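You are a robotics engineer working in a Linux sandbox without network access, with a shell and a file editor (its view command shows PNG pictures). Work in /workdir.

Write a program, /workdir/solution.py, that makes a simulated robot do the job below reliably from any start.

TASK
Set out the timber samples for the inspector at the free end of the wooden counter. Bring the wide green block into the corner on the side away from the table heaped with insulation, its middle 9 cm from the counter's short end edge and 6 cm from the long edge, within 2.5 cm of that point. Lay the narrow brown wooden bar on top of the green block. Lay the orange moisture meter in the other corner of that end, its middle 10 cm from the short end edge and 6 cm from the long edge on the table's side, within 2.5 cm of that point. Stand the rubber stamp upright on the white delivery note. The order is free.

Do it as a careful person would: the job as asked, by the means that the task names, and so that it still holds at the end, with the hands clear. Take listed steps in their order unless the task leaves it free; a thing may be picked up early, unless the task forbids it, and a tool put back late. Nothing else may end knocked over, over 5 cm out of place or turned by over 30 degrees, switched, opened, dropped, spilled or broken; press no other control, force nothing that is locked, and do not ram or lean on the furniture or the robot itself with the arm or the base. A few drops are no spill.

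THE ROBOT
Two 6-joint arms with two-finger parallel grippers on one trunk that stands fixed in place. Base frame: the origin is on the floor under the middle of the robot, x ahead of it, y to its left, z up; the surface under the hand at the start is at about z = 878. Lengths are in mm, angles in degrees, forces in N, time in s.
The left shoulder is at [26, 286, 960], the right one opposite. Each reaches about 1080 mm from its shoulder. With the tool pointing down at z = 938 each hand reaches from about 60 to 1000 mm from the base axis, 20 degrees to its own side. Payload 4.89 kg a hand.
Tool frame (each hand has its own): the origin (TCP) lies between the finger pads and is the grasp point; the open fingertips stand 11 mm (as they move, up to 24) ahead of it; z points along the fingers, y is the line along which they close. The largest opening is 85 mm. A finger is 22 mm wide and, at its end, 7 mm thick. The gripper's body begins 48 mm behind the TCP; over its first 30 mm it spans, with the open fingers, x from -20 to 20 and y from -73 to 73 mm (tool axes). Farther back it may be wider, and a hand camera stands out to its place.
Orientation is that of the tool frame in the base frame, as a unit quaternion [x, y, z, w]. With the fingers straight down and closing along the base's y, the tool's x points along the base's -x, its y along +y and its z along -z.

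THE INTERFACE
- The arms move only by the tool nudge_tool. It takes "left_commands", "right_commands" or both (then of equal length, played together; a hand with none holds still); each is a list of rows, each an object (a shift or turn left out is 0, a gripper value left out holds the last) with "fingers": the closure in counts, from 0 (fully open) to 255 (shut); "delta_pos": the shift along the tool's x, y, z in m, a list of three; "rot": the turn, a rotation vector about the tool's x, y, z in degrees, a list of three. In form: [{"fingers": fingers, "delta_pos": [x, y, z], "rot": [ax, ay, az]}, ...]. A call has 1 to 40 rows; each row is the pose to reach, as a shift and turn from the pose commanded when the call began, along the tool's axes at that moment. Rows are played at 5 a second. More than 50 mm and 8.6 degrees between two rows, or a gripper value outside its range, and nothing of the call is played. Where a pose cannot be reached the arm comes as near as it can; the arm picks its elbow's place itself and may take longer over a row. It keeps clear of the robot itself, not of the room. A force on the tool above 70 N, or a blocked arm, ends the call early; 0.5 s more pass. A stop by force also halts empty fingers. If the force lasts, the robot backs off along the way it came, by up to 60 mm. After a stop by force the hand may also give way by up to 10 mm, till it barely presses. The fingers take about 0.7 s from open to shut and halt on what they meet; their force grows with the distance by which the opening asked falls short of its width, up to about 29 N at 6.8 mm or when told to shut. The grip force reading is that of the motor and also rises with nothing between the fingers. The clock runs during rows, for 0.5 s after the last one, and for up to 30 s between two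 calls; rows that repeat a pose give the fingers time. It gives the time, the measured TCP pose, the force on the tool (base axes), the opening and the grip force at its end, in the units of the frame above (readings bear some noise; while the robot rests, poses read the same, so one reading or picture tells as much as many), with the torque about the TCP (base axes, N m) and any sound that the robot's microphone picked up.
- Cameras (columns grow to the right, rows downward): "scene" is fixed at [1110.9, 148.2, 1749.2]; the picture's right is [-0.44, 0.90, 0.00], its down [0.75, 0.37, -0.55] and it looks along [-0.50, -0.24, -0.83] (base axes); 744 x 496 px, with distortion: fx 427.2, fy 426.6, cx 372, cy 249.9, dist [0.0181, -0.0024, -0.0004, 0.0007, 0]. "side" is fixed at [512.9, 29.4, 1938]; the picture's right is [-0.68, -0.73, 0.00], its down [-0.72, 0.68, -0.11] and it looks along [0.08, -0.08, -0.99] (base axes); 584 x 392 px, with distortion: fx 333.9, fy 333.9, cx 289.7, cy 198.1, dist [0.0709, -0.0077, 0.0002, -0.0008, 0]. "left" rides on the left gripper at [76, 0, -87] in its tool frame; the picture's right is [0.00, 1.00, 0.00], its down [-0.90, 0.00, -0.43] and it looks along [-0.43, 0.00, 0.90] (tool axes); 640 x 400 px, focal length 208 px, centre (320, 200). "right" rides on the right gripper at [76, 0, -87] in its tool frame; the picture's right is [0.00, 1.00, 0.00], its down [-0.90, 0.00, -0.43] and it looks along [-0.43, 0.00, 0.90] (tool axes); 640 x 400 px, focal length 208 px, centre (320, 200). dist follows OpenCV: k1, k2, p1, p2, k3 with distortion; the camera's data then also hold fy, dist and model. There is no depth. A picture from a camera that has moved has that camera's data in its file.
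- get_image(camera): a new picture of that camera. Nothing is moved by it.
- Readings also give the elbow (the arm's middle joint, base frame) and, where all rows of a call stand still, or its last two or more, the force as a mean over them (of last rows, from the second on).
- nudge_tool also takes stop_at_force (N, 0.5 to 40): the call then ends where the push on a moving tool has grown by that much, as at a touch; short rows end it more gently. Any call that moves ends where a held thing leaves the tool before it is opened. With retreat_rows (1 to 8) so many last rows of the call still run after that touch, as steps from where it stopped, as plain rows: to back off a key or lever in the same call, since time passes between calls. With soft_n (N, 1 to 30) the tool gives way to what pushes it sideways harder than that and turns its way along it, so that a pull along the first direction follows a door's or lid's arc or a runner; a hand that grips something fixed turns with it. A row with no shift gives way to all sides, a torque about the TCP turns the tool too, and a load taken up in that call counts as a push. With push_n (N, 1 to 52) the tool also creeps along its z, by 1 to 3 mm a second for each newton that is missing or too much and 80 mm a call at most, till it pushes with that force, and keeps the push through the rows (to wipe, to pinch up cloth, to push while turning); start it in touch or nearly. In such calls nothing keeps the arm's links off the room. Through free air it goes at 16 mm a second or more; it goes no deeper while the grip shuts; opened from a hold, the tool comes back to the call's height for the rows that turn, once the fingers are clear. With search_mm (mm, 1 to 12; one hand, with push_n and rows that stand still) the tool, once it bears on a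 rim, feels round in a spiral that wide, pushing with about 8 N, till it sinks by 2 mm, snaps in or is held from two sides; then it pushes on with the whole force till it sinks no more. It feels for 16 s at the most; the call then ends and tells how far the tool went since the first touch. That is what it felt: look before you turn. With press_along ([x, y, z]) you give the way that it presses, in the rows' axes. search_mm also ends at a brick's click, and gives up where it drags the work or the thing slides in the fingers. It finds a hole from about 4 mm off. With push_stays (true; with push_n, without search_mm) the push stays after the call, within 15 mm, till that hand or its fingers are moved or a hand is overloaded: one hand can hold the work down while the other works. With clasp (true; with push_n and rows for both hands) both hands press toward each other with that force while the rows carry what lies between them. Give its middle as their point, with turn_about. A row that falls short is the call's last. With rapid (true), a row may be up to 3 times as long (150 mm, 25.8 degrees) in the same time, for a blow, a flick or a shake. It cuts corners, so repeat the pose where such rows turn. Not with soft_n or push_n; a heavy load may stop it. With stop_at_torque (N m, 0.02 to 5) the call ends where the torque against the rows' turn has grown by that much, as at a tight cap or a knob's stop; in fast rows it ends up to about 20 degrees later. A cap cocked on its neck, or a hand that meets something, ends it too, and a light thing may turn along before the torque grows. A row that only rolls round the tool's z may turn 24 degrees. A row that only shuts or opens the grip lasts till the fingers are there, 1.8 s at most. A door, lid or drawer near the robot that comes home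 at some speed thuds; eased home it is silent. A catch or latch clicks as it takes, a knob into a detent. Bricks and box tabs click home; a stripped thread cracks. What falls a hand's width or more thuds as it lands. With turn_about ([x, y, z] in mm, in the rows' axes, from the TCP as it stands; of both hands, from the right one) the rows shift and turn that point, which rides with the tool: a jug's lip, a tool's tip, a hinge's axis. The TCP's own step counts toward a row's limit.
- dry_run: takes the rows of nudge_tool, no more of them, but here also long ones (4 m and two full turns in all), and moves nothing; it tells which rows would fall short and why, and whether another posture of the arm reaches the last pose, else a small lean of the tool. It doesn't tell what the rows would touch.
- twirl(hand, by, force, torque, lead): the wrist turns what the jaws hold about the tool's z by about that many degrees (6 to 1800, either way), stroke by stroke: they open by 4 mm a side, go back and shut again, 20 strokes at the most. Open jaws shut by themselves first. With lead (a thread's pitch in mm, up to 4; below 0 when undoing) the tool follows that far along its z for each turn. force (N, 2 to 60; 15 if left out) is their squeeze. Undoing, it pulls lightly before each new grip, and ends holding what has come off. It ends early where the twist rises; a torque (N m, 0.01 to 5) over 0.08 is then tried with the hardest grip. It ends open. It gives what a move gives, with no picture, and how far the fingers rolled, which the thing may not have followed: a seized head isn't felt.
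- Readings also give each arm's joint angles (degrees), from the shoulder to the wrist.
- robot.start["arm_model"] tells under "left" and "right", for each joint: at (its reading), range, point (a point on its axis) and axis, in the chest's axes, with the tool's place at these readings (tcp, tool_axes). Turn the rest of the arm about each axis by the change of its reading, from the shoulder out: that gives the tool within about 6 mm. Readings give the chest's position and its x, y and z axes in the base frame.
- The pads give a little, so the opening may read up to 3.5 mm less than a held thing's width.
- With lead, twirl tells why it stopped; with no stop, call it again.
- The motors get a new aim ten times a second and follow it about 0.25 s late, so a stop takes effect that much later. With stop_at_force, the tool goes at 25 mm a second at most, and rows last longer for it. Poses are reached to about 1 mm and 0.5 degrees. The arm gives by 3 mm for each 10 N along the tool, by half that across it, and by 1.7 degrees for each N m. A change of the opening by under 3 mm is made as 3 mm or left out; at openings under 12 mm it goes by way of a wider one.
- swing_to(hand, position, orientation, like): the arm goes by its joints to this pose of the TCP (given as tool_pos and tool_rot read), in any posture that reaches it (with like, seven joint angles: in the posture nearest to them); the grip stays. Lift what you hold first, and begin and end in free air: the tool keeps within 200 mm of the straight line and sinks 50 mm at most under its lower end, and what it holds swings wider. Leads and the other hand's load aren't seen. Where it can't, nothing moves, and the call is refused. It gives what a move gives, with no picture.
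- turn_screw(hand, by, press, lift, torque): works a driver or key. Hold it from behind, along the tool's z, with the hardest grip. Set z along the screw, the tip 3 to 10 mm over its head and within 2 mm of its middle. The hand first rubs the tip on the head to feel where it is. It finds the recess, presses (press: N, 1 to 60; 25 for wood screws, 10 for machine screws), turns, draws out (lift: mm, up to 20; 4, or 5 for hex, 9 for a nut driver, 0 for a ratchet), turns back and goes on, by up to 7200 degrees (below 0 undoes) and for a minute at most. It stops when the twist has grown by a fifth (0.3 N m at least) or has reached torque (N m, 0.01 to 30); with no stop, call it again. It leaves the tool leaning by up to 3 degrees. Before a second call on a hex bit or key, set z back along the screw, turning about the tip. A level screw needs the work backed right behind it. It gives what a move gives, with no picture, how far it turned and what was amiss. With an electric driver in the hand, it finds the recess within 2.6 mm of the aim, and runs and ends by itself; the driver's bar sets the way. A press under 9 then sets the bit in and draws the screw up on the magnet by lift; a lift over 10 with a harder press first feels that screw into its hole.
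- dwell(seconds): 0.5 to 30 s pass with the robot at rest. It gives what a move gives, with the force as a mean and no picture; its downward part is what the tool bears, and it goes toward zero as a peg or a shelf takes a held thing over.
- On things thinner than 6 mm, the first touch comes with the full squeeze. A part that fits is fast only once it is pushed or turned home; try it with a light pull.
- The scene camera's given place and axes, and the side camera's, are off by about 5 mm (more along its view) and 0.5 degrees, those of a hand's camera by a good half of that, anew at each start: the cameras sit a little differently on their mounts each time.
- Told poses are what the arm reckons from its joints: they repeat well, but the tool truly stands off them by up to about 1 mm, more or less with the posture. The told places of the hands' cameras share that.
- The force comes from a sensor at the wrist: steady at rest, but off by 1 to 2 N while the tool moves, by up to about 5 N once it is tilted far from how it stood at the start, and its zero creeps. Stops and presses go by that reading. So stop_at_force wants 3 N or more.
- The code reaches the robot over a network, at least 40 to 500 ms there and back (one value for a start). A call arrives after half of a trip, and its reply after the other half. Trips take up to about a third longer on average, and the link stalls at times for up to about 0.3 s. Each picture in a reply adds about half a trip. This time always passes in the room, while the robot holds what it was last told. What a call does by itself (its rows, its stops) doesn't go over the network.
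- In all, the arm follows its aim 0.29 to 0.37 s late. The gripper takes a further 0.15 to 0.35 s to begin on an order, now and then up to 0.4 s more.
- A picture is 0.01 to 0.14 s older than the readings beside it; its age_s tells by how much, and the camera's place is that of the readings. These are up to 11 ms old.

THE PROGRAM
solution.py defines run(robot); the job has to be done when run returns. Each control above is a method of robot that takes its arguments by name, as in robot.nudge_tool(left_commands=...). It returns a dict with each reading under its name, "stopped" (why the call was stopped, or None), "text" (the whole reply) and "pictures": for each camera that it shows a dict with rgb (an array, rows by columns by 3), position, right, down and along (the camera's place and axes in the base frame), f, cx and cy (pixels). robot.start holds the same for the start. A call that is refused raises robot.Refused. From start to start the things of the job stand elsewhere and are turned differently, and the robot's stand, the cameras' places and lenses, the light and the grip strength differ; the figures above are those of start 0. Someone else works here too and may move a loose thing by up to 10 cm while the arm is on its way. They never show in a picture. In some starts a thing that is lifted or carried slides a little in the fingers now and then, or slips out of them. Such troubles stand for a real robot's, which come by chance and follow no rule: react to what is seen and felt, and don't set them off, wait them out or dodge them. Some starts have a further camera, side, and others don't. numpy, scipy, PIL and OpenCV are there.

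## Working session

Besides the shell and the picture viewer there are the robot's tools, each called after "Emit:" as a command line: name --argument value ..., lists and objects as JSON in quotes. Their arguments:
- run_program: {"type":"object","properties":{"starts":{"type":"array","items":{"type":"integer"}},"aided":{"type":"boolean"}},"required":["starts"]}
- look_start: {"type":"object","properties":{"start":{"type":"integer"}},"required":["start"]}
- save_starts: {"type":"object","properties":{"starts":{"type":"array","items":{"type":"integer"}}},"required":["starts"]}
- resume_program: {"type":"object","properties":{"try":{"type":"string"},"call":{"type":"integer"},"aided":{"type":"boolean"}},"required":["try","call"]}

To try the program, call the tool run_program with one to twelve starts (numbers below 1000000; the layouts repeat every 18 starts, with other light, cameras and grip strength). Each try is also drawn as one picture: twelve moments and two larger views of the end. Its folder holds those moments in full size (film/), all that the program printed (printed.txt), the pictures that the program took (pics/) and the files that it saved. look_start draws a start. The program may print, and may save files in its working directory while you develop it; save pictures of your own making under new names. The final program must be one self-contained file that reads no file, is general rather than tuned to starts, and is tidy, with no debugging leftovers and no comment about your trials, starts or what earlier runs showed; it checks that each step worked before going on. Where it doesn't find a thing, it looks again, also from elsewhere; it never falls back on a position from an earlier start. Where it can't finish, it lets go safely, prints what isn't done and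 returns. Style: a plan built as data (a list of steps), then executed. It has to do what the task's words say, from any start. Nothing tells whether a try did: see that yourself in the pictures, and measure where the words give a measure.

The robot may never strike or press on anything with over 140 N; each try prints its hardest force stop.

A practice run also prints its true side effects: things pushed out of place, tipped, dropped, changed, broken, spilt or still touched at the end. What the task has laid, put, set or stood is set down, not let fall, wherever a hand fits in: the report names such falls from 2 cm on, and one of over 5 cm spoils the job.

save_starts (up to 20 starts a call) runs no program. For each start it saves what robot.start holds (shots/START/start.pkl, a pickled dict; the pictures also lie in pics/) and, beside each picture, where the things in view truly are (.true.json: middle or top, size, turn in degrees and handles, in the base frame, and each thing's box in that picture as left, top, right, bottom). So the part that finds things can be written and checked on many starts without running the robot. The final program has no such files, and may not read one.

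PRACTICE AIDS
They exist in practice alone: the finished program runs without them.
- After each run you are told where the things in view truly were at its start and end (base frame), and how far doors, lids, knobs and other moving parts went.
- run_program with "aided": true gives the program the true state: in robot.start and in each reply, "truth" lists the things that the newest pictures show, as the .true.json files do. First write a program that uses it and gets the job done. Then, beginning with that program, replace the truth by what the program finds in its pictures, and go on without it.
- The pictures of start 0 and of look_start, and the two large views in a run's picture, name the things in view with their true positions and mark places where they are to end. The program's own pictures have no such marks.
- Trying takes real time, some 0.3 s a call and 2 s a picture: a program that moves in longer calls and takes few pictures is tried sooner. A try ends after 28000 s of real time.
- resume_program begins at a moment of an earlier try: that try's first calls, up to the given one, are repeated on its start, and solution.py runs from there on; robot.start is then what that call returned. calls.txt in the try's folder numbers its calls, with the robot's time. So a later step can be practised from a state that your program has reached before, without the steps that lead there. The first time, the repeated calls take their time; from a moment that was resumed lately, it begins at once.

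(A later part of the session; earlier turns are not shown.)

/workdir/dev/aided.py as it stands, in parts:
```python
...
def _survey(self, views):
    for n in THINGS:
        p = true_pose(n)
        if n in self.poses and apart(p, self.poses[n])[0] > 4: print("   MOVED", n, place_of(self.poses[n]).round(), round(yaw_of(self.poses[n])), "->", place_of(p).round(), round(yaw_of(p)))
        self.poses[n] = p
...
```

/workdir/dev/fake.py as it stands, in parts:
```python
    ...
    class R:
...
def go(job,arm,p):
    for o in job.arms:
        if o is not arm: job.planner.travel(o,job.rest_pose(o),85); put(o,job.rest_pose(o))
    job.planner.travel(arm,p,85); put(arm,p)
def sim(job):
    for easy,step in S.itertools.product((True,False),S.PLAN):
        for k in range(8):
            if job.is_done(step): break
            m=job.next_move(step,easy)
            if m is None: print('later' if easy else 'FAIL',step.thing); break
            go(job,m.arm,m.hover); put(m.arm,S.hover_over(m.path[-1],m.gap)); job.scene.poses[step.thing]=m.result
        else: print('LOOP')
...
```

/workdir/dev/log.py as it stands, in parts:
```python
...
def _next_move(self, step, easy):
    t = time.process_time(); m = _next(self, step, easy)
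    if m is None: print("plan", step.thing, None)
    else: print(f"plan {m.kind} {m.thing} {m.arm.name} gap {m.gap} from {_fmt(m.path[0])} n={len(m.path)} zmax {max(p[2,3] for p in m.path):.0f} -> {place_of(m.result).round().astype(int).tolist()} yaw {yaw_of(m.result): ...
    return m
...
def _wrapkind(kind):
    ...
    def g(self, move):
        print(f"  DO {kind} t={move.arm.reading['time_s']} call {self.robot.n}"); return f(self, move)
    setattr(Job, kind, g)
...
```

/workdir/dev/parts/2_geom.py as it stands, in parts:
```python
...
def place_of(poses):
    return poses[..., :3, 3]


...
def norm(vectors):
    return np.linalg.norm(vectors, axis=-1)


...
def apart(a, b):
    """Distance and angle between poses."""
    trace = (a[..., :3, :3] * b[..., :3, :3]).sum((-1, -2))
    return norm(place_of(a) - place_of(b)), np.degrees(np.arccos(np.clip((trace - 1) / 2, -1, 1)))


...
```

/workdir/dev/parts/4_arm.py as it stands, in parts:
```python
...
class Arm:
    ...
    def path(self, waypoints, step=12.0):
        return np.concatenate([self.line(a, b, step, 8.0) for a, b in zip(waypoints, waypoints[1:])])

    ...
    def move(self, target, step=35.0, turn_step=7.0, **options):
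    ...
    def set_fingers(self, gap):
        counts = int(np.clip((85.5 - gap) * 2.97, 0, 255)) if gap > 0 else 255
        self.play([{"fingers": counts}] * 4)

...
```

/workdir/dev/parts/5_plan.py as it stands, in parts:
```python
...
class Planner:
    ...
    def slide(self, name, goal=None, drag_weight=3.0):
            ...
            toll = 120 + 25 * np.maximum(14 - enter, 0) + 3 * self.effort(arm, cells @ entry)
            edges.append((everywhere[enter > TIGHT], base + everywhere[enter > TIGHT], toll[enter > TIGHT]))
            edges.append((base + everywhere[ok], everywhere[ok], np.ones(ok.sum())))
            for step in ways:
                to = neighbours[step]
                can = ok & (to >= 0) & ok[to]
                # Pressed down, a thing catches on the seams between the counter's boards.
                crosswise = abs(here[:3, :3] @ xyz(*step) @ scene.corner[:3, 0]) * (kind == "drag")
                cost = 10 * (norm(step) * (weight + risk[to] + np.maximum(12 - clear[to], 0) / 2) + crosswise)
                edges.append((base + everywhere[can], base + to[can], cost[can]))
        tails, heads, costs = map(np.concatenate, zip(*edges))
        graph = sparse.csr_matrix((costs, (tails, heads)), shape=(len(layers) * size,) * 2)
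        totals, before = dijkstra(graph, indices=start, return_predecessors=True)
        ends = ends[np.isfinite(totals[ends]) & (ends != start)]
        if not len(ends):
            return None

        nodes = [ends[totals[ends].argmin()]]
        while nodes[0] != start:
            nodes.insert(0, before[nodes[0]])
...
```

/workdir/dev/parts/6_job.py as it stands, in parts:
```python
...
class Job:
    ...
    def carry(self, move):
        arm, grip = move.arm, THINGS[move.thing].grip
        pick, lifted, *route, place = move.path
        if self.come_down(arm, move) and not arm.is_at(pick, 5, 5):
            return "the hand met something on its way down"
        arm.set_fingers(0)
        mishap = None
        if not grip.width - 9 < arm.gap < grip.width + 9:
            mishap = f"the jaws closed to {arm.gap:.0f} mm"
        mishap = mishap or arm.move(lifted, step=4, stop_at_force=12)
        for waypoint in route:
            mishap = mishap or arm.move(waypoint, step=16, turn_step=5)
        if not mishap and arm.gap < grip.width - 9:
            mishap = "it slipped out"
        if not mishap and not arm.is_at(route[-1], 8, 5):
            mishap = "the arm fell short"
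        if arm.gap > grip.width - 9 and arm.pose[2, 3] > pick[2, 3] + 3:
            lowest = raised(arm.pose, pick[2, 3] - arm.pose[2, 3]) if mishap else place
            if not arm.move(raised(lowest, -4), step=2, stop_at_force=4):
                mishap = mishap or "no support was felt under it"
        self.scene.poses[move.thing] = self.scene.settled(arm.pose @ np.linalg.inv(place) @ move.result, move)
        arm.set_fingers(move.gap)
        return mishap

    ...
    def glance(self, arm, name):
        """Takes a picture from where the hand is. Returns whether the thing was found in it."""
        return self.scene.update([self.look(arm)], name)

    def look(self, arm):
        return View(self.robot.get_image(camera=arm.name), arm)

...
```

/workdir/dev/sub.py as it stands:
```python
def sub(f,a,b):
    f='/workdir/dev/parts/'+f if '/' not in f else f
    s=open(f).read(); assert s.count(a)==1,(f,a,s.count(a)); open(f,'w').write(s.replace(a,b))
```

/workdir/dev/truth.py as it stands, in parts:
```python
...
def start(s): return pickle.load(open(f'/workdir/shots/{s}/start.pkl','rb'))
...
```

```bash
cd /workdir && cat > dev/showlog.py <<'E'
import json,sys,numpy as np
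N={"treated block": "block", "rough cleat": "bar", "moisture meter": "meter", "rubber stamp": "stamp"}
L=json.load(open(sys.argv[1]+'/log.json')); a,b=int(sys.argv[2]),int(sys.argv[3])
for e in L[a-1:b]:
    t=e['truth'] or []; t=t['things'] if isinstance(t,dict) else t
    tr={N[o['name']]:([round(v) for v in o['centre']],round(o.get('yaw',0))) for o in t if o['name'] in N and (len(sys.argv)<5 or N[o['name']] in sys.argv[4:])}
    print(e['n'],e['call'][:5],e['hand'][0],e['t'],e['pos'],'gap',e['gap'],'F',e['F'],{k[:6]:v for k,v in e['opt'].items() if k!='press_along'},(e['stopped'] or '')[:50],tr or '')
E
python3 dev/showlog.py runs/005_start0 36 56 bar; head -c 3500 runs/005_start3/printed.txt; python3 dev/showlog.py runs/005_start3 28 66 block | cut -c1-220
```

```text
36 nudge r 88.4 [404.3, -62.6, 997.8] gap 85.2 F [0.0, 0.3, 0.5] {}  {'bar': ([860, 232, 897], -10)}
37 get_i r None None gap None F None {'camera': 'right'}  {'bar': ([860, 232, 897], -10)}
38 nudge r 93.2 [389.6, -680.4, 1178.2] gap 85.2 F [-0.4, 0.7, 0.9] {}  {'bar': ([860, 232, 897], -10)}
39 nudge l 99.0 [860.6, 233.9, 995.4] gap 85.2 F [-0.7, 0.3, -0.5] {}  {'bar': ([860, 232, 897], -10)}
40 get_i l None None gap None F None {'camera': 'left'}  {'bar': ([860, 232, 897], -10)}
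41 nudge l 101.1 [859.9, 230.7, 994.7] gap 85.2 F [-0.2, 0.1, 0.0] {}  {'bar': ([860, 232, 897], -10)}
42 nudge l 103.3 [859.9, 230.9, 994.8] gap 68.3 F [-0.1, 0.2, 0.2] {}  {'bar': ([860, 232, 897], -10)}
43 nudge l 104.3 [860.1, 232.3, 994.9] gap 68.3 F [-0.3, 0.1, 0.1] {}  {'bar': ([860, 232, 897], -10)}
44 nudge l 109.0 [860.2, 231.5, 926.5] gap 68.3 F [-0.5, 0.0, 1.0] {'stop_a': 5} stopped in row 21 (left hand): the force on the to {'bar': ([937, 280, 897], -11)}
45 nudge l 110.8 [860.4, 231.5, 994.9] gap 68.3 F [0.0, -0.2, -0.2] {}  {'bar': ([937, 280, 897], -11)}
46 nudge l 113.0 [860.4, 231.4, 995.0] gap 85.2 F [0.0, -0.2, -0.6] {}  {'bar': ([937, 280, 897], -11)}
47 get_i l None None gap None F None {'camera': 'left'}  {'bar': ([937, 280, 897], -11)}
48 nudge l 114.6 [916.0, 285.1, 997.4] gap 85.2 F [-1.5, -0.4, -0.1] {}  {'bar': ([937, 280, 897], -11)}
49 get_i l None None gap None F None {'camera': 'left'}  {'bar': ([937, 280, 897], -11)}
50 nudge l 115.9 [917.2, 283.1, 997.4] gap 85.2 F [-1.7, -0.7, -0.2] {}  {'bar': ([937, 280, 897], -11)}
51 nudge l 117.9 [917.1, 283.1, 997.3] gap 68.3 F [-1.4, -0.6, -0.3] {}  {'bar': ([937, 280, 897], -11)}
52 nudge l 118.9 [916.4, 284.0, 997.4] gap 68.3 F [-1.7, -0.5, -0.3] {}  {'bar': ([937, 280, 897], -11)}
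53 nudge l 124.2 [935.1, 280.6, 909.9] gap 68.3 F [-1.2, -0.2, 0.5] {'stop_a': 5}  {'bar': ([937, 280, 897], -11)}
54 nudge l 126.4 [935.1, 280.7, 910.1] gap 40.0 F [-1.2, -0.5, 0.0] {}  {'bar': ([938, 280, 897], -11)}
55 nudge l 128.0 [934.7, 280.8, 925.0] gap 40.0 F [-1.5, -0.3, -1.3] {'stop_a': 12}  {'bar': ([938, 280, 912], -11)}
56 nudge l 136.0 [460.9, -21.1, 964.6] gap 40.0 F [-1.1, -0.2, -0.8] {}  {'bar': ([462, -23, 941], -52)}
plan carry stamp left gap 70 from [321, 142, 946] yaw -18 tilt 0 roll 0 n=4 zmax 962 -> [670, 10, 879] yaw 65 (0.2s)
plan carry stamp left gap 70 from [321, 142, 946] yaw -18 tilt 0 roll 0 n=4 zmax 962 -> [670, 10, 879] yaw 65 (0.2s)
  DO carry t=27.2 call 14
plan drag block left gap 0 from [613, 233, 940] yaw 0 tilt 0 roll 0 n=15 zmax 940 -> [360, 89, 878] yaw -90 (2.8s)
plan drag block left gap 0 from [613, 233, 940] yaw 0 tilt 0 roll 0 n=15 zmax 940 -> [360, 89, 878] yaw -90 (2.8s)
  DO drag t=61.7 call 28
   MOVED block [595. 288. 878.] -90 -> [600. 287. 878.] -96
   MOVED block [573. 288. 878.] -90 -> [584. 284. 878.] -102
   MOVED block [553. 288. 878.] -90 -> [568. 283. 878.] -106
block: it did not follow the finger; looking again
plan drag block left gap 0 from [549, 229, 940] yaw -4 tilt 0 roll 0 n=12 zmax 940 -> [375, 97, 878] yaw -94 (2.7s)
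  DO drag t=86.8 call 43
   MOVED block [550. 284. 878.] -106 -> [555. 282. 878.] -111
   MOVED block [525. 266. 878.] -106 -> [530. 264. 878.] -111
   MOVED block [507. 249. 878.] -106 -> [512. 246. 878.] -111
   MOVED block [484. 230. 878.] -106 -> [501. 236. 878.] -112
block: it did not follow the finger; looking again
plan drag block left gap 0 from [510, 206, 940] yaw -10 tilt 0 roll 0 n=9 zmax 940 -> [397, 94, 878] yaw -100 (2.6s)
plan drag block left gap 0 from [510, 206, 940] yaw -10 tilt 0 roll 0 n=9 zmax 940 -> [397, 94, 878] yaw -100 (2.7s)
  DO drag t=118.5 call 62
   MOVED block [495. 231. 878.] -112 -> [501. 236. 878.] -112
block: stopped in row 5 (left hand): the force on the tool changed by as much as was asked; the commanded pose now lies on the row's line, as far along as the tool got; looking again
plan drag block left gap 0 from [510, 206, 940] yaw -10 tilt 0 roll 0 n=3 zmax 940 -> [494, 197, 878] yaw -100 (2.4s)
  DO drag t=139.1 call 73
   MOVED block [494. 199. 878.] -112 -> [507. 209. 878.] -118
block: it did not follow the finger; looking again
plan push block left gap 22 from [580, 188, 910] yaw -16 tilt 0 roll 0 n=2 zmax 910 -> [466, 221, 878] yaw -106 (2.4s)
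plan push block left gap 22 from [580, 188, 910] yaw -16 tilt 0 roll 0 n=2 zmax 910 -> [466, 221, 878] yaw -106 (2.0s)
  DO push t=164.9 call 88
plan drag block left gap 0 from [466, 221, 940] yaw -7 tilt 0 roll 0 n=3 zmax 940 -> [462, 191, 878] yaw -97 (2.2s)
plan drag block left gap 0 from [466, 221, 940] yaw -7 tilt 0 roll 0 n=3 zmax 940 -> [462, 191, 878] yaw -97 (2.0s)
  DO drag t=189.9 call 99
plan push block left gap 22 from [536, 176, 910] yaw -10 tilt 0 roll 0 n=2 zmax 910 -> [434, 194, 878] yaw -100 (2.3s)
plan push block left gap 22 from [536, 176, 910] yaw -10 tilt 0 roll 0 n=2 zmax 910 -> [415, 197, 878] yaw -100 (2.1s)
  DO push t=215.3 call 114
plan drag block left gap 0 from [413, 198, 940] yaw -1 tilt 0 roll 0 n=2 zmax 940 -> [413, 188, 878] yaw -91 (1.6s)
plan drag block left gap 0 from [413, 198, 940] yaw -1 tilt 0 roll 0 n=2 zmax 940 -> [413, 188, 878] yaw -91 (1.9s)
  DO drag t=239.5 call 125
plan push block left gap 22 from [489, 187, 910] yaw -2 tilt 0 roll 0 n=2 zmax 910 -> [339, 193, 878] yaw -92 (1.3s)
plan push block left gap 22 from [489, 187, 910] yaw -2 tilt 0 roll 0 n=2 zmax 910 -> [339, 193, 878] yaw -92 (1.5s)
  DO push t=261.4 call 138
plan push block right gap 22 from [339, 303, 910] yaw 90 tilt 0 roll 0 n=2 zmax 910 -> [339, 91, 878] yaw -90 (1.1s)
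plan push block right gap 22 from [339, 303, 910] yaw 90 tilt 0 roll 0 n=2 zmax 910 -> [339, 91, 878] yaw -90 (1.0s)
  DO push28 nudge l 61.7 [613.0, 232.1, 1002.2] gap 0.0 F [0.4, -0.3, 0.6] {}  {'block': ([613, 288, 897], -90)}
29 nudge l 62.7 [613.0, 233.7, 1002.1] gap 0.0 F [0.3, -0.8, 0.5] {}  {'block': ([613, 288, 897], -90)}
30 nudge l 67.1 [613.7, 233.0, 939.9] gap 0.0 F [-0.8, -0.1, 3.0] {'stop_a': 5} stopped in row 18 (left hand): the force on the to {'block': ([613, 288, 897], -90)}
31 nudge l 68.8 [613.6, 233.0, 939.7] gap 0.0 F [-2.8, 0.7, 14.3] {'push_n': 14}  {'block': ([613, 288, 897], -90)}
32 nudge l 70.5 [594.6, 233.0, 939.8] gap 0.0 F [3.9, 0.8, 14.2] {'stop_a': 25, 'push_n': 14}  {'block': ([600, 287, 897], -96)}
33 get_i l None None gap None F None {'camera': 'left'}  {'block': ([600, 287, 897], -96)}
34 nudge l 72.5 [572.7, 232.8, 939.8] gap 0.0 F [4.0, 0.2, 14.1] {'stop_a': 25, 'push_n': 14}  {'block': ([584, 284, 897], -102)}
35 get_i l None None gap None F None {'camera': 'left'}  {'block': ([584, 284, 897], -102)}
36 nudge l 74.5 [552.9, 233.1, 939.7] gap 0.0 F [7.4, 0.2, 12.9] {'stop_a': 25, 'push_n': 14}  {'block': ([568, 283, 897], -106)}
37 get_i l None None gap None F None {'camera': 'left'}  {'block': ([568, 283, 897], -106)}
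38 nudge l 76.1 [550.0, 232.9, 943.8] gap 0.0 F [0.8, 0.0, 0.3] {}  {'block': ([567, 283, 897], -106)}
39 nudge l 77.7 [550.5, 233.0, 1002.0] gap 0.0 F [0.7, 0.0, 0.0] {}  {'block': ([567, 283, 897], -106)}
40 nudge l 80.2 [550.5, 233.0, 1002.1] gap 85.1 F [0.7, 0.1, 0.0] {}  {'block': ([567, 283, 897], -106)}
41 get_i l None None gap None F None {'camera': 'left'}  {'block': ([567, 283, 897], -106)}
42 nudge l 84.2 [549.5, 229.2, 1002.2] gap 85.1 F [0.6, -0.3, -0.1] {}  {'block': ([567, 283, 897], -106)}
43 nudge l 86.8 [549.5, 229.2, 1002.2] gap 0.0 F [0.0, -0.2, 0.2] {}  {'block': ([567, 283, 897], -106)}
44 nudge l 87.7 [549.5, 229.2, 1002.2] gap 0.0 F [0.0, -0.1, 0.7] {}  {'block': ([567, 283, 897], -106)}
45 nudge l 92.0 [549.2, 228.8, 939.6] gap 0.0 F [0.8, -0.2, 0.8] {'stop_a': 5} stopped in row 18 (left hand): the force on the to {'block': ([567, 283, 897], -106)}
46 nudge l 93.6 [549.1, 228.8, 939.6] gap 0.0 F [-3.2, 1.2, 19.2] {'push_n': 19}  {'block': ([567, 283, 897], -106)}
47 nudge l 95.2 [532.3, 230.4, 939.8] gap 0.0 F [8.3, -0.2, 19.5] {'stop_a': 25, 'push_n': 19}  {'block': ([555, 282, 897], -111)}
48 get_i l None None gap None F None {'camera': 'left'}  {'block': ([555, 282, 897], -111)}
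49 nudge l 97.6 [506.8, 212.3, 939.7] gap 0.0 F [2.8, 0.7, 19.3] {'stop_a': 25, 'push_n': 19}  {'block': ([530, 264, 897], -111)}
50 get_i l None None gap None F None {'camera': 'left'}  {'block': ([530, 264, 897], -111)}
51 nudge l 99.8 [489.1, 195.1, 939.9] gap 0.0 F [8.1, 5.6, 17.8] {'stop_a': 25, 'push_n': 19}  {'block': ([512, 246, 897], -111)}
52 get_i l None None gap None F None {'camera': 'left'}  {'block': ([512, 246, 897], -111)}
53 nudge l 102.2 [466.0, 175.9, 939.7] gap 0.0 F [7.9, 7.2, 17.9] {'stop_a': 25, 'push_n': 19}  {'block': ([501, 236, 897], -112)}
54 get_i l None None gap None F None {'camera': 'left'}  {'block': ([501, 236, 897], -112)}
55 nudge l 103.8 [462.3, 173.5, 941.8] gap 0.0 F [0.5, 0.1, 0.3] {}  {'block': ([501, 236, 897], -112)}
56 nudge l 105.5 [462.9, 173.5, 1002.6] gap 0.0 F [0.7, -0.3, -0.2] {}  {'block': ([501, 236, 897], -112)}
57 nudge l 108.1 [462.8, 173.4, 1002.5] gap 85.1 F [0.6, -0.5, -0.4] {}  {'block': ([501, 236, 897], -112)}
58 get_i l None None gap None F None {'camera': 'left'}  {'block': ([501, 236, 897], -112)}
59 nudge l 112.1 [510.8, 206.0, 1001.8] gap 85.1 F [0.0, -0.3, -0.1] {}  {'block': ([501, 236, 897], -112)}
60 get_i l None None gap None F None {'camera': 'left'}  {'block': ([501, 236, 897], -112)}
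61 nudge l 116.0 [508.8, 206.1, 1001.7] gap 85.1 F [0.8, -0.7, -0.2] {}  {'block': ([501, 236, 897], -112)}
62 nudge l 118.5 [508.8, 206.1, 1001.8] gap 0.0 F [0.5, -0.4, -0.4] {}  {'block': ([501, 236, 897], -112)}
63 nudge l 119.5 [510.7, 206.1, 1001.7] gap 0.0 F [-0.3, -0.3, 0.0] {}  {'block': ([501, 236, 897], -112)}
64 nudge l 124.0 [509.9, 205.9, 939.8] gap 0.0 F [0.5, -0.6, 1.1] {'stop_a': 5} stopped in row 18 (left hand): the force on the to {'block': ([501, 236, 897], -112)}
65 nudge l 125.6 [509.8, 205.9, 939.8] gap 0.0 F [-4.2, 1.0, 22.8] {'push_n': 24}  {'block': ([501, 236, 897], -112)}
66 nudge l 127.2 [504.0, 200.5, 940.0] gap 0.0 F [0.0, -0.3, 0.1] {'stop_a': 25, 'push_n': 24} stopped in row 5 (left hand): the force on the too {'block': ([501, 236, 897], -112)}
```

View /workdir/runs/005_start0/film.png

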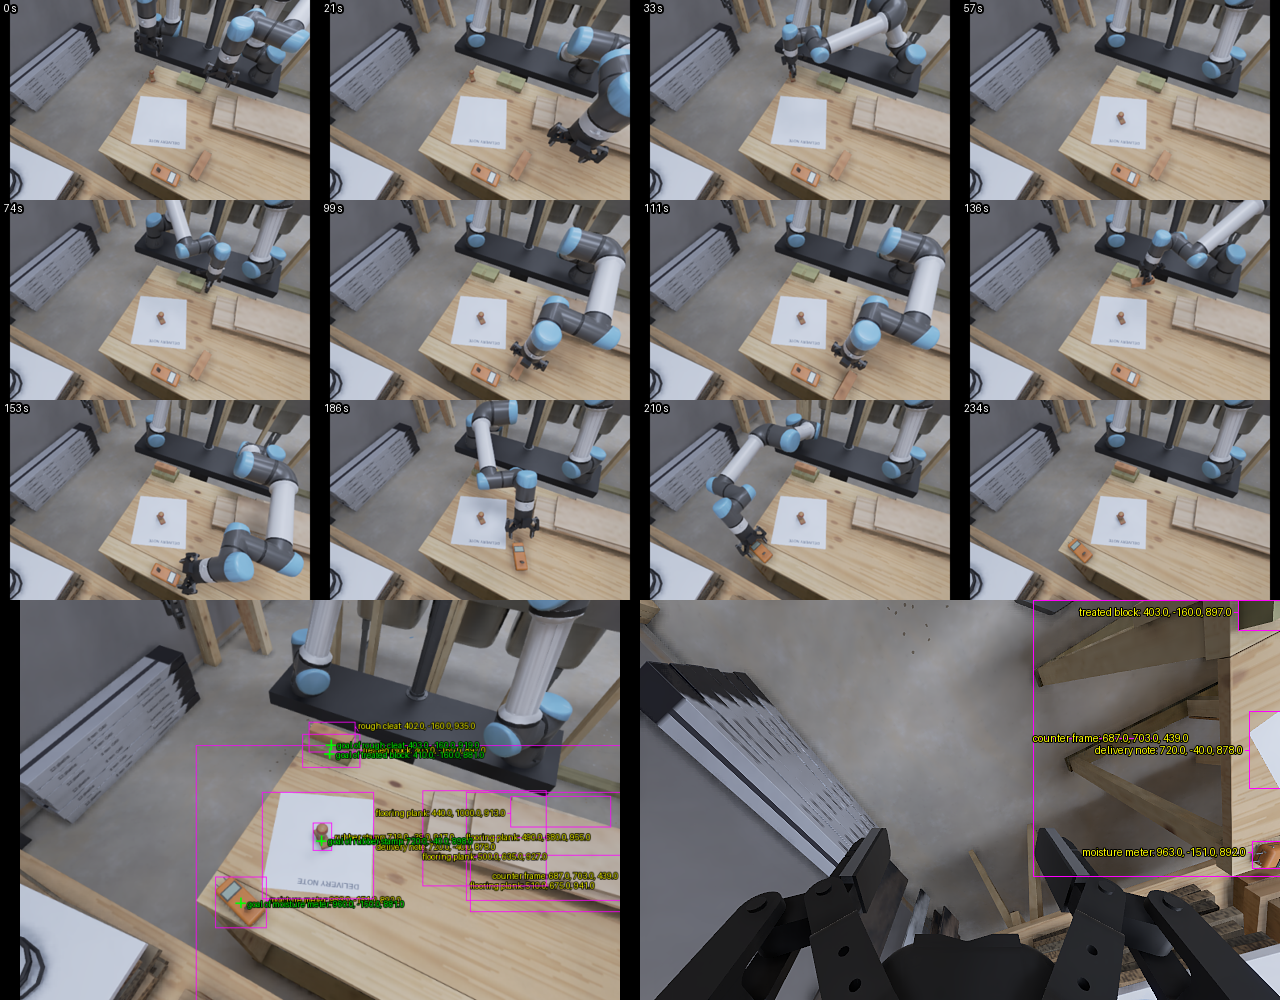

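```bash
cd /workdir
ls runs/005_start0/pics | head -50; cat dev/mont.py; cat runs/005_start0/pics/003_right.json | head -c 800; python3 dev/mont.py dev/m1.png 3 640 $(ls runs/005_start0/pics/*.png | grep -v 000_ | head -12)
```

```text
000_left.json
000_left.png
000_right.json
000_right.png
000_scene.json
000_scene.png
000_side.json
000_side.png
004_right.json
004_right.png
006_right.json
006_right.png
010_left.json
010_left.png
013_left.json
013_left.png
016_left.json
016_left.png
031_left.json
031_left.png
037_right.json
037_right.png
049_right.json
049_right.png
053_left.json
053_left.png
062_left.json
062_left.png
064_left.json
064_left.png
081_left.json
081_left.png
083_left.json
083_left.png
096_left.json
096_left.png
100_right.json
100_right.png
112_right.json
112_right.png
114_right.json
114_right.png
116_right.json
116_right.png
120_left.json
120_left.png
122_left.json
122_left.png
import sys
from PIL import Image, ImageDraw
def mont(files,out,cols,w,labels=None):
    ims=[Image.open(f).convert('RGB') if isinstance(f,str) else Image.fromarray(f) for f in files]
    h=max(int(i.height*w/i.width) for i in ims)
    rows=(len(ims)+cols-1)//cols
    M=Image.new('RGB',(cols*w,rows*h))
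    for k,i in enumerate(ims):
        M.paste(i.resize((w,int(i.height*w/i.width)),Image.LANCZOS),((k%cols)*w,(k//cols)*h))
        ImageDraw.Draw(M).text(((k%cols)*w+3,(k//cols)*h+3),str(labels[k] if labels else files[k] if isinstance(files[k],str) else k),fill=(255,0,0))
    M.save(out)
if __name__=='__main__':
    mont(sys.argv[4:],sys.argv[1],int(sys.argv[2]),int(sys.argv[3]))cat: runs/005_start0/pics/003_right.json: No such file or directory
```

View /workdir/dev/m1.png

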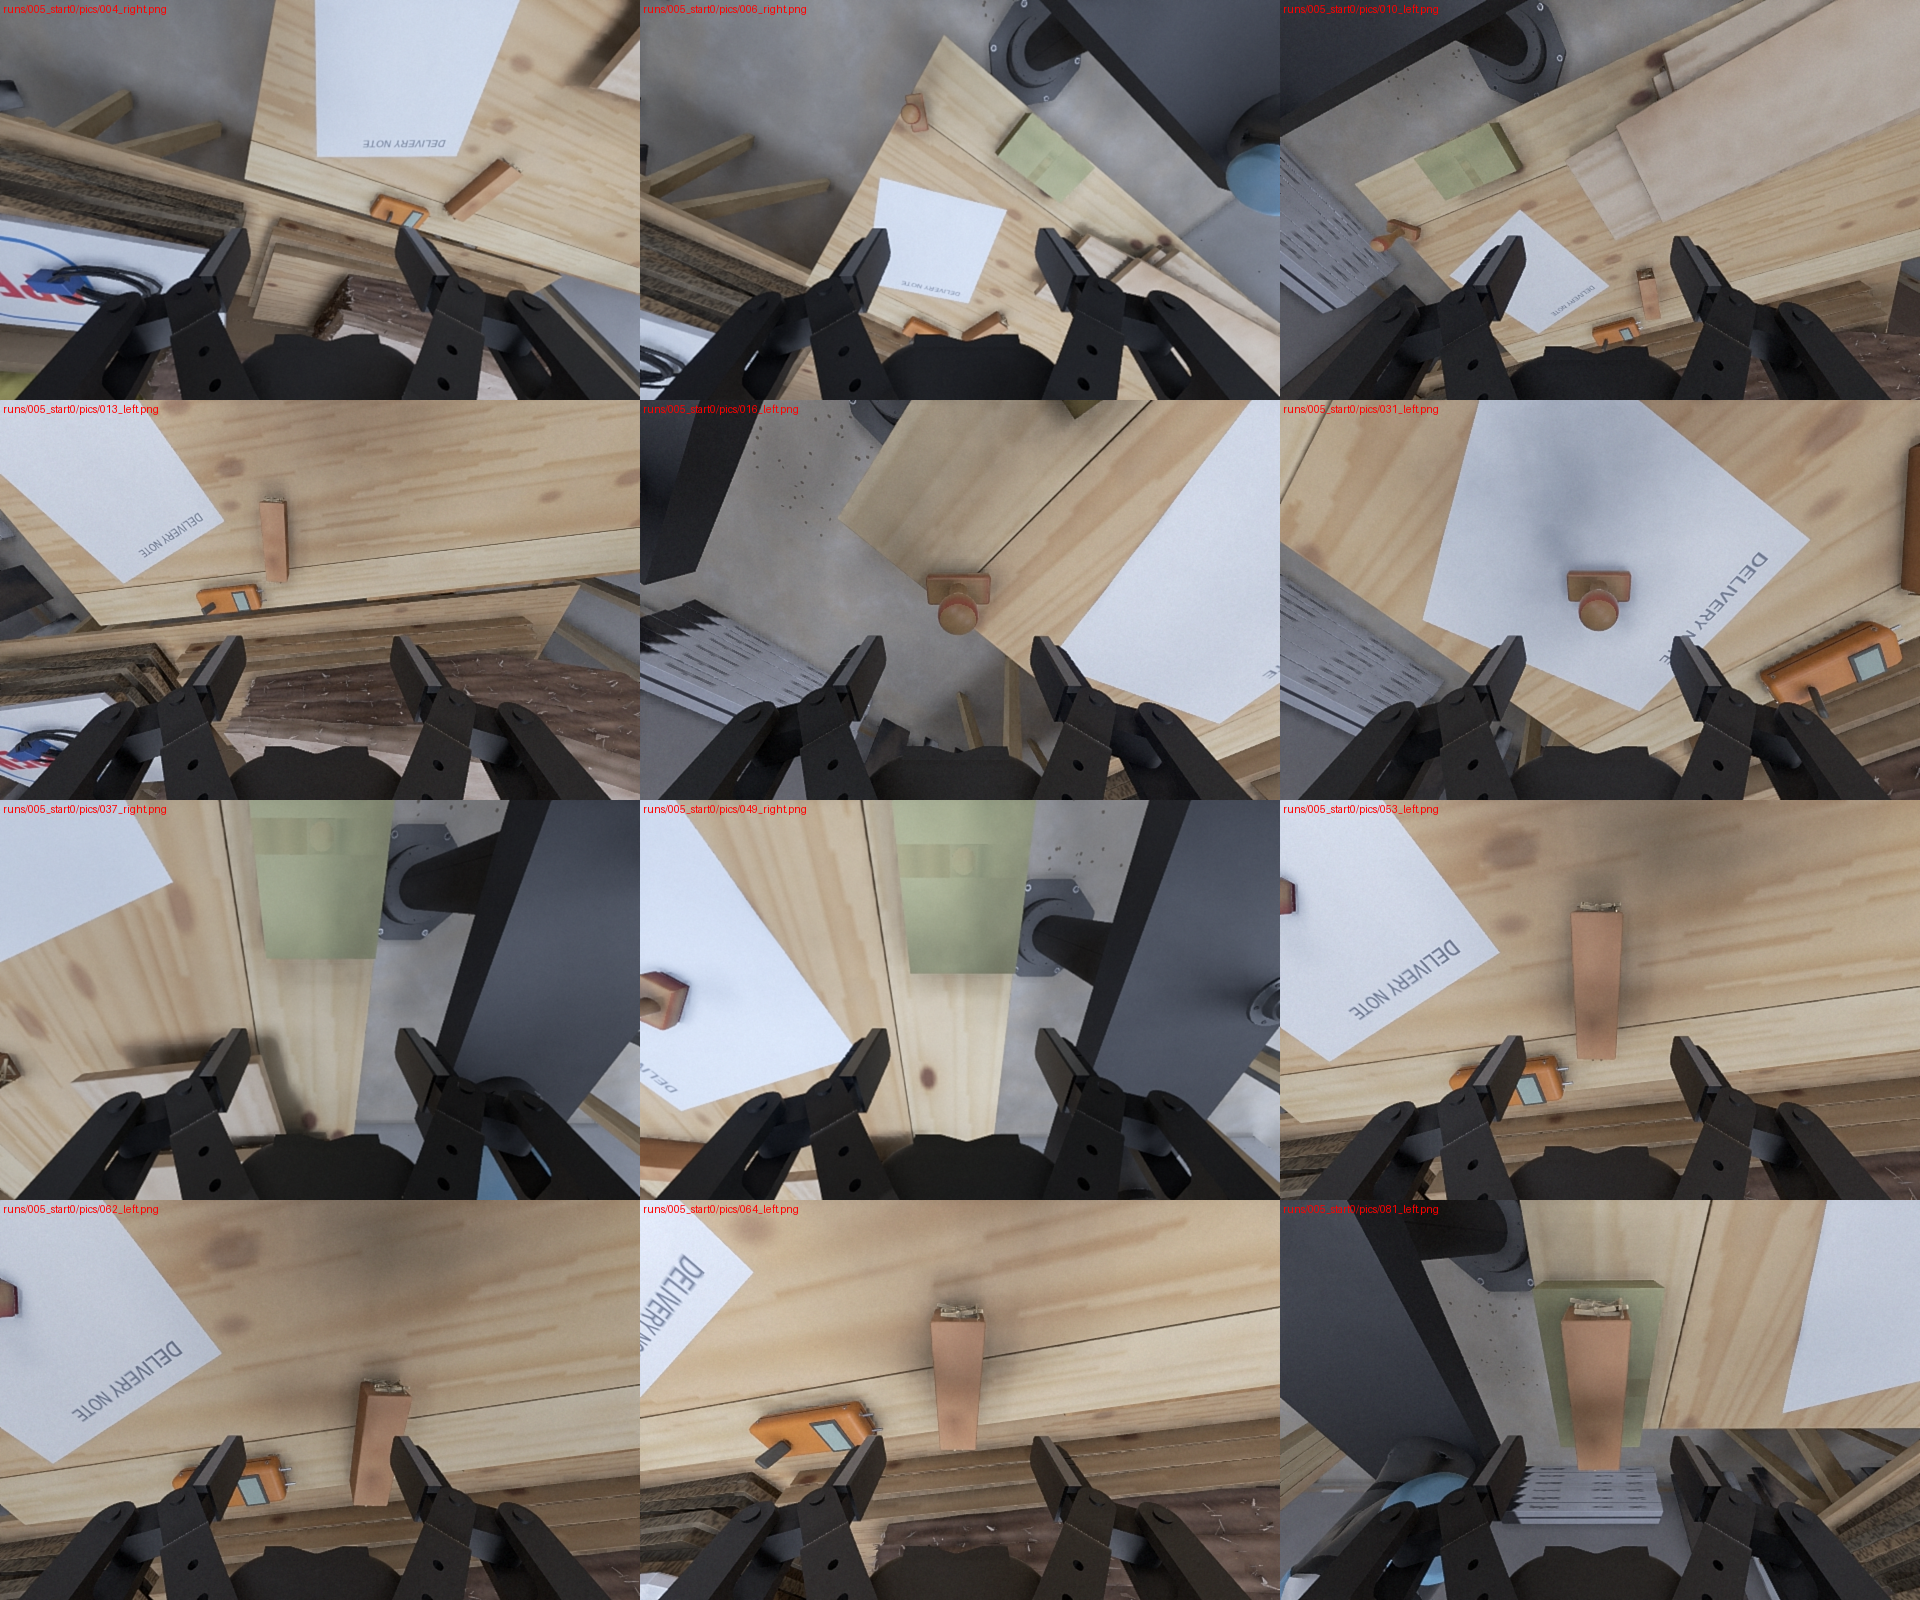

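```bash
cd /workdir && cat > /tmp/e.py <<'E'
import sys; sys.path.insert(0,'/workdir/dev')
from sub import sub
sub('6_job.py','''        arm.set_fingers(0)
        mishap = None
''','''        expected = self.scene.poses[move.thing]
        if self.glance(arm, move.thing) and apart(self.scene.poses[move.thing], expected)[0] > 12:
            return "it is no longer between the fingers"
        arm.set_fingers(0)
        mishap = None
''')
sub('6_job.py','''        if not mishap and arm.gap < grip.width - 9:
''','''        self.look(arm)
        if not mishap and arm.gap < grip.width - 9:
''')
sub('5_plan.py','''                cost = 10 * (norm(step) * (weight + risk[to] + np.maximum(12 - clear[to], 0) / 2) + crosswise)
''','''                cost = 10 * (norm(step) * (weight + risk[to] + np.maximum(12 - clear[to], 0) / 2) + crosswise)
                # Dragged by a point that does not lead its middle, it swings round.
                cost += norm(place_of(tool)[:2] - max(place_of(tool)[:2] @ step, 0) * np.array(step) / norm(step) ** 2) * (kind == "drag")
''')
sub('/workdir/dev/log.py','''    if m is None: print("plan", step.thing, None)
    else: print(f"plan {m.kind}''','''    if m is None: print("plan", step.thing, None)
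    else: m.note = (f"{m.kind}''')
sub('/workdir/dev/log.py','''print(f"  DO {kind} t={move.arm.reading['time_s']} call {self.robot.n}"); return f(self, move)''','''print(f"#{self.robot.n} {move.note}"); return f(self, move)''')
sub('/workdir/dev/fake.py','''            go(job,m.arm,m.hover);''','''            print(m.note); go(job,m.arm,m.hover);''')
sub('/workdir/dev/aided.py','''apart(p, self.poses[n])[0] > 4''','''apart(p, self.poses[n])[0] > 7''')
E
python3 /tmp/e.py && dev/build.sh aided log && time python3 dev/fake.py 1 3 8 10 15 17 2>&1 | cut -c1-170
cat > /tmp/t.py <<'E'
import sys; sys.path[:0]=['/workdir','/workdir/dev']
import truth as T, numpy as np
from scipy.spatial.transform import Rotation as R
for s in range(0,18,2):
    st=T.start(s)
    for h in('left','right'):
        p=st['pictures'][h]; M=R.from_quat(st[h+'_tool_rot']).as_matrix()
        print(s,h,(M.T@(np.array(p['position'])-st[h+'_tool_pos'])).round(1),(M.T@p['along']).round(3),(M.T@p['right']).round(3),p['f'],p['cx'],p['cy'],p['rgb'].shape,[k for k in p if k not in('rgb','position','right','down','along','f','cx','cy')], st[h+'_tool_pos'])
E
python3 /tmp/t.py
```

```text
== 1
carry stamp right gap 70 from [445, -319, 946] yaw 6 tilt 0 roll 0 n=4 zmax 962 -> [720, -190, 879] yaw 95 (0.2s)
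drag block right gap 0 from [470, -7, 940] yaw 0 tilt 0 roll 0 n=8 zmax 940 -> [470, -110, 878] yaw -90 (3.5s)
push block right gap 57.0 from [470, 1, 906] yaw 90 tilt 0 roll 0 n=2 zmax 906 -> [470, -310, 878] yaw -90 (2.6s)
push block right gap 70 from [545, -310, 903] yaw 0 tilt 0 roll 0 n=2 zmax 903 -> [410, -310, 878] yaw -90 (0.8s)
plan bar None
later bar
carry meter right gap 85 from [811, 122, 904] yaw 90 tilt 22 roll 0 n=4 zmax 919 -> [964, -300, 878] yaw 75 (0.5s)
drag bar right gap 0 from [686, 117, 940] yaw 48 tilt 0 roll 0 n=7 zmax 940 -> [731, 76, 878] yaw -42 (1.3s)
carry bar left gap 68 from [731, 76, 910] yaw -42 tilt 0 roll 0 n=5 zmax 963 -> [410, -310, 916] yaw -90 (0.3s)
== 3
carry stamp left gap 70 from [321, 142, 946] yaw -18 tilt 0 roll 0 n=4 zmax 962 -> [670, 10, 879] yaw 65 (0.2s)
drag block left gap 0 from [627, 288, 940] yaw 0 tilt 0 roll 0 n=16 zmax 940 -> [360, 89, 878] yaw -90 (5.5s)
push block right gap 57.0 from [360, 200, 906] yaw 90 tilt 0 roll 0 n=2 zmax 906 -> [360, -110, 878] yaw -90 (1.8s)
carry bar left gap 68 from [827, 309, 910] yaw 18 tilt 0 roll 0 n=5 zmax 963 -> [360, -110, 916] yaw -90 (0.2s)
carry meter left gap 85 from [901, 177, 904] yaw 90 tilt 30 roll 0 n=4 zmax 919 -> [914, -100, 878] yaw 120 (0.5s)
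== 8
carry stamp left gap 70 from [338, -22, 946] yaw -40 tilt 0 roll 0 n=4 zmax 962 -> [670, -40, 879] yaw 170 (0.1s)
drag block left gap 0 from [408, 140, 940] yaw 0 tilt 0 roll 0 n=9 zmax 940 -> [408, 47, 878] yaw -90 (2.9s)
push block right gap 57.0 from [408, 158, 906] yaw 90 tilt 0 roll 0 n=2 zmax 906 -> [408, -160, 878] yaw -90 (2.0s)
push block right gap 70 from [483, -161, 903] yaw 0 tilt 0 roll 0 n=2 zmax 903 -> [360, -160, 878] yaw -90 (0.7s)
carry bar left gap 68 from [844, 226, 910] yaw -79 tilt 0 roll 0 n=6 zmax 993 -> [360, -160, 916] yaw 90 (0.3s)
carry meter right gap 85 from [709, 228, 903] yaw 90 tilt 12 roll 0 n=4 zmax 918 -> [914, -150, 878] yaw 75 (0.4s)
== 10
carry stamp left gap 70 from [424, -102, 946] yaw -39 tilt 0 roll 0 n=4 zmax 962 -> [720, -40, 879] yaw 110 (0.1s)
drag block left gap 0 from [420, 65, 940] yaw 0 tilt 0 roll 0 n=2 zmax 940 -> [411, 45, 878] yaw -90 (1.6s)
push block right gap 57.0 from [411, 156, 906] yaw 90 tilt 0 roll 0 n=2 zmax 906 -> [410, -160, 878] yaw -90 (1.5s)
plan bar None
later bar
carry meter left gap 85 from [888, 220, 903] yaw -90 tilt 0 roll 0 n=5 zmax 978 -> [496, 74, 878] yaw 60 (1.1s)
carry meter right gap 85 from [503, 88, 904] yaw 60 tilt 22 roll 0 n=6 zmax 949 -> [964, -150, 878] yaw -105 (2.4s)
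drag bar left gap 0 from [693, 202, 940] yaw -39 tilt 0 roll 0 n=4 zmax 940 -> [705, 193, 878] yaw -39 (1.9s)
push bar left gap 22 from [673, 153, 910] yaw 51 tilt 0 roll 0 n=2 zmax 910 -> [730, 224, 878] yaw -39 (2.0s)
carry bar left gap 68 from [730, 224, 910] yaw -39 tilt 0 roll 0 n=5 zmax 963 -> [410, -160, 916] yaw -90 (0.4s)
== 15
carry stamp left gap 70 from [422, -86, 946] yaw -42 tilt 0 roll 0 n=4 zmax 962 -> [670, -90, 879] yaw -130 (0.1s)
drag block left gap 0 from [434, 75, 940] yaw 0 tilt 0 roll 0 n=5 zmax 940 -> [361, -4, 878] yaw -90 (3.3s)
push block right gap 57.0 from [361, 107, 906] yaw 90 tilt 0 roll 0 n=2 zmax 906 -> [360, -210, 878] yaw -90 (1.7s)
carry bar left gap 68 from [683, 260, 910] yaw 49 tilt 0 roll 0 n=5 zmax 963 -> [360, -210, 916] yaw 90 (0.4s)
carry meter right gap 85 from [839, 178, 909] yaw 86 tilt 24 roll -9 n=4 zmax 924 -> [914, -200, 878] yaw 90 (0.5s)
== 17
carry stamp right gap 70 from [417, -3, 946] yaw 37 tilt 0 roll 0 n=4 zmax 962 -> [670, 10, 879] yaw 125 (0.2s)
drag block left gap 0 from [347, 315, 940] yaw 0 tilt 0 roll 0 n=12 zmax 940 -> [360, 93, 878] yaw -90 (2.5s)
push block right gap 57.0 from [360, 204, 906] yaw 90 tilt 0 roll 0 n=2 zmax 906 -> [360, -110, 878] yaw -90 (2.0s)
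plan bar None
later bar
carry meter left gap 85 from [705, 420, 904] yaw 90 tilt 30 roll 0 n=4 zmax 919 -> [914, -100, 878] yaw 120 (0.6s)
drag bar left gap 0 from [628, 294, 940] yaw 14 tilt 0 roll 0 n=5 zmax 940 -> [647, 216, 878] yaw 104 (1.8s)
carry bar right gap 68 from [647, 216, 910] yaw 104 tilt 0 roll 0 n=5 zmax 963 -> [360, -110, 916] yaw 90 (0.4s)
0 left [ 77.1   0.5 -86.7] [-0.43   0.001  0.903] [ 0.001  1.    -0.001] 207.6 320.0 200.0 (400, 640, 3) ['age_s'] [537.2, 160.4, 1114.2]
0 right [ 75.8  -0.1 -86.5] [-0.431  0.001  0.902] [ 0.     1.    -0.001] 207.6 320.0 200.0 (400, 640, 3) ['age_s'] [523.7, -199.4, 1153.0]
2 left [ 77.1   0.1 -86.5] [-0.431 -0.002  0.902] [-0.002  1.     0.001] 207.6 320.0 200.0 (400, 640, 3) ['age_s'] [557.9, 320.1, 1190.1]
2 right [ 76.2   0.6 -86.5] [-0.431 -0.001  0.902] [-0.     1.     0.001] 207.6 320.0 200.0 (400, 640, 3) ['age_s'] [653.0, -282.1, 1068.1]
4 left [ 77.2  -0.5 -86.8] [-0.429  0.001  0.904] [ 0.002  1.    -0.   ] 207.6 320.0 200.0 (400, 640, 3) ['age_s'] [462.3, 106.9, 1189.2]
4 right [ 76.4   0.7 -86.3] [-0.43   0.     0.903] [0.002 1.    0.   ] 207.6 320.0 200.0 (400, 640, 3) ['age_s'] [440.7, -346.1, 1192.5]
6 left [ 76.1   0.3 -86.9] [-0.431 -0.     0.902] [0.    1.    0.001] 207.6 320.0 200.0 (400, 640, 3) ['age_s'] [607.1, 230.9, 1136.7]
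6 right [ 76.    0.1 -86.4] [-0.431 -0.001  0.902] [0.001 1.    0.001] 207.6 320.0 200.0 (400, 640, 3) ['age_s'] [551.8, -313.0, 1149.4]
8 left [ 76.5   0.4 -86.3] [-0.432  0.     0.902] [0. 1. 0.] 207.6 320.0 200.0 (400, 640, 3) ['age_s'] [524.9, 323.2, 1194.1]
8 right [ 76.1  -0.3 -86.5] [-0.431  0.     0.902] [-0.  1.  0.] 207.6 320.0 200.0 (400, 640, 3) ['age_s'] [539.8, -150.7, 1167.9]
10 left [ 76.9   0.4 -86.5] [-0.431  0.     0.902] [-0.  1. -0.] 207.6 320.0 200.0 (400, 640, 3) ['age_s'] [509.0, 235.1, 1135.2]
10 right [ 75.9   0.2 -86.1] [-0.432  0.001  0.902] [ 0.     1.    -0.001] 207.6 320.0 200.0 (400, 640, 3) ['age_s'] [519.4, -210.5, 1144.1]
12 left [ 77.   -0.1 -86.6] [-0.43  -0.001  0.903] [-0.002  1.    -0.   ] 207.6 320.0 200.0 (400, 640, 3) ['age_s'] [556.1, 236.4, 1153.3]
12 right [ 75.9   0.  -86.5] [-0.429 -0.001  0.903] [-0.001  1.     0.001] 207.6 320.0 200.0 (400, 640, 3) ['age_s'] [598.7, -374.0, 1177.8]
14 left [ 77.   -0.4 -86.3] [-0.431 -0.001  0.902] [0.    1.    0.001] 207.6 320.0 200.0 (400, 640, 3) ['age_s'] [665.4, 394.4, 1095.6]
14 right [ 76.2   0.4 -86.8] [-0.431 -0.001  0.902] [-0.001  1.     0.   ] 207.6 320.0 200.0 (400, 640, 3) ['age_s'] [524.1, -198.1, 1198.7]
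16 left [ 76.9  -0.3 -86.5] [-0.43  -0.     0.903] [-0.002  1.    -0.001] 207.6 320.0 200.0 (400, 640, 3) ['age_s'] [460.7, 112.3, 1176.9]
16 right [ 76.4   0.4 -86.6] [-0.43  -0.     0.903] [-0.002  1.    -0.001] 207.6 320.0 200.0 (400, 640, 3) ['age_s'] [623.2, -412.8, 1139.0]
real	0m29.719s
user	0m48.320s
sys	0m1.740s
```

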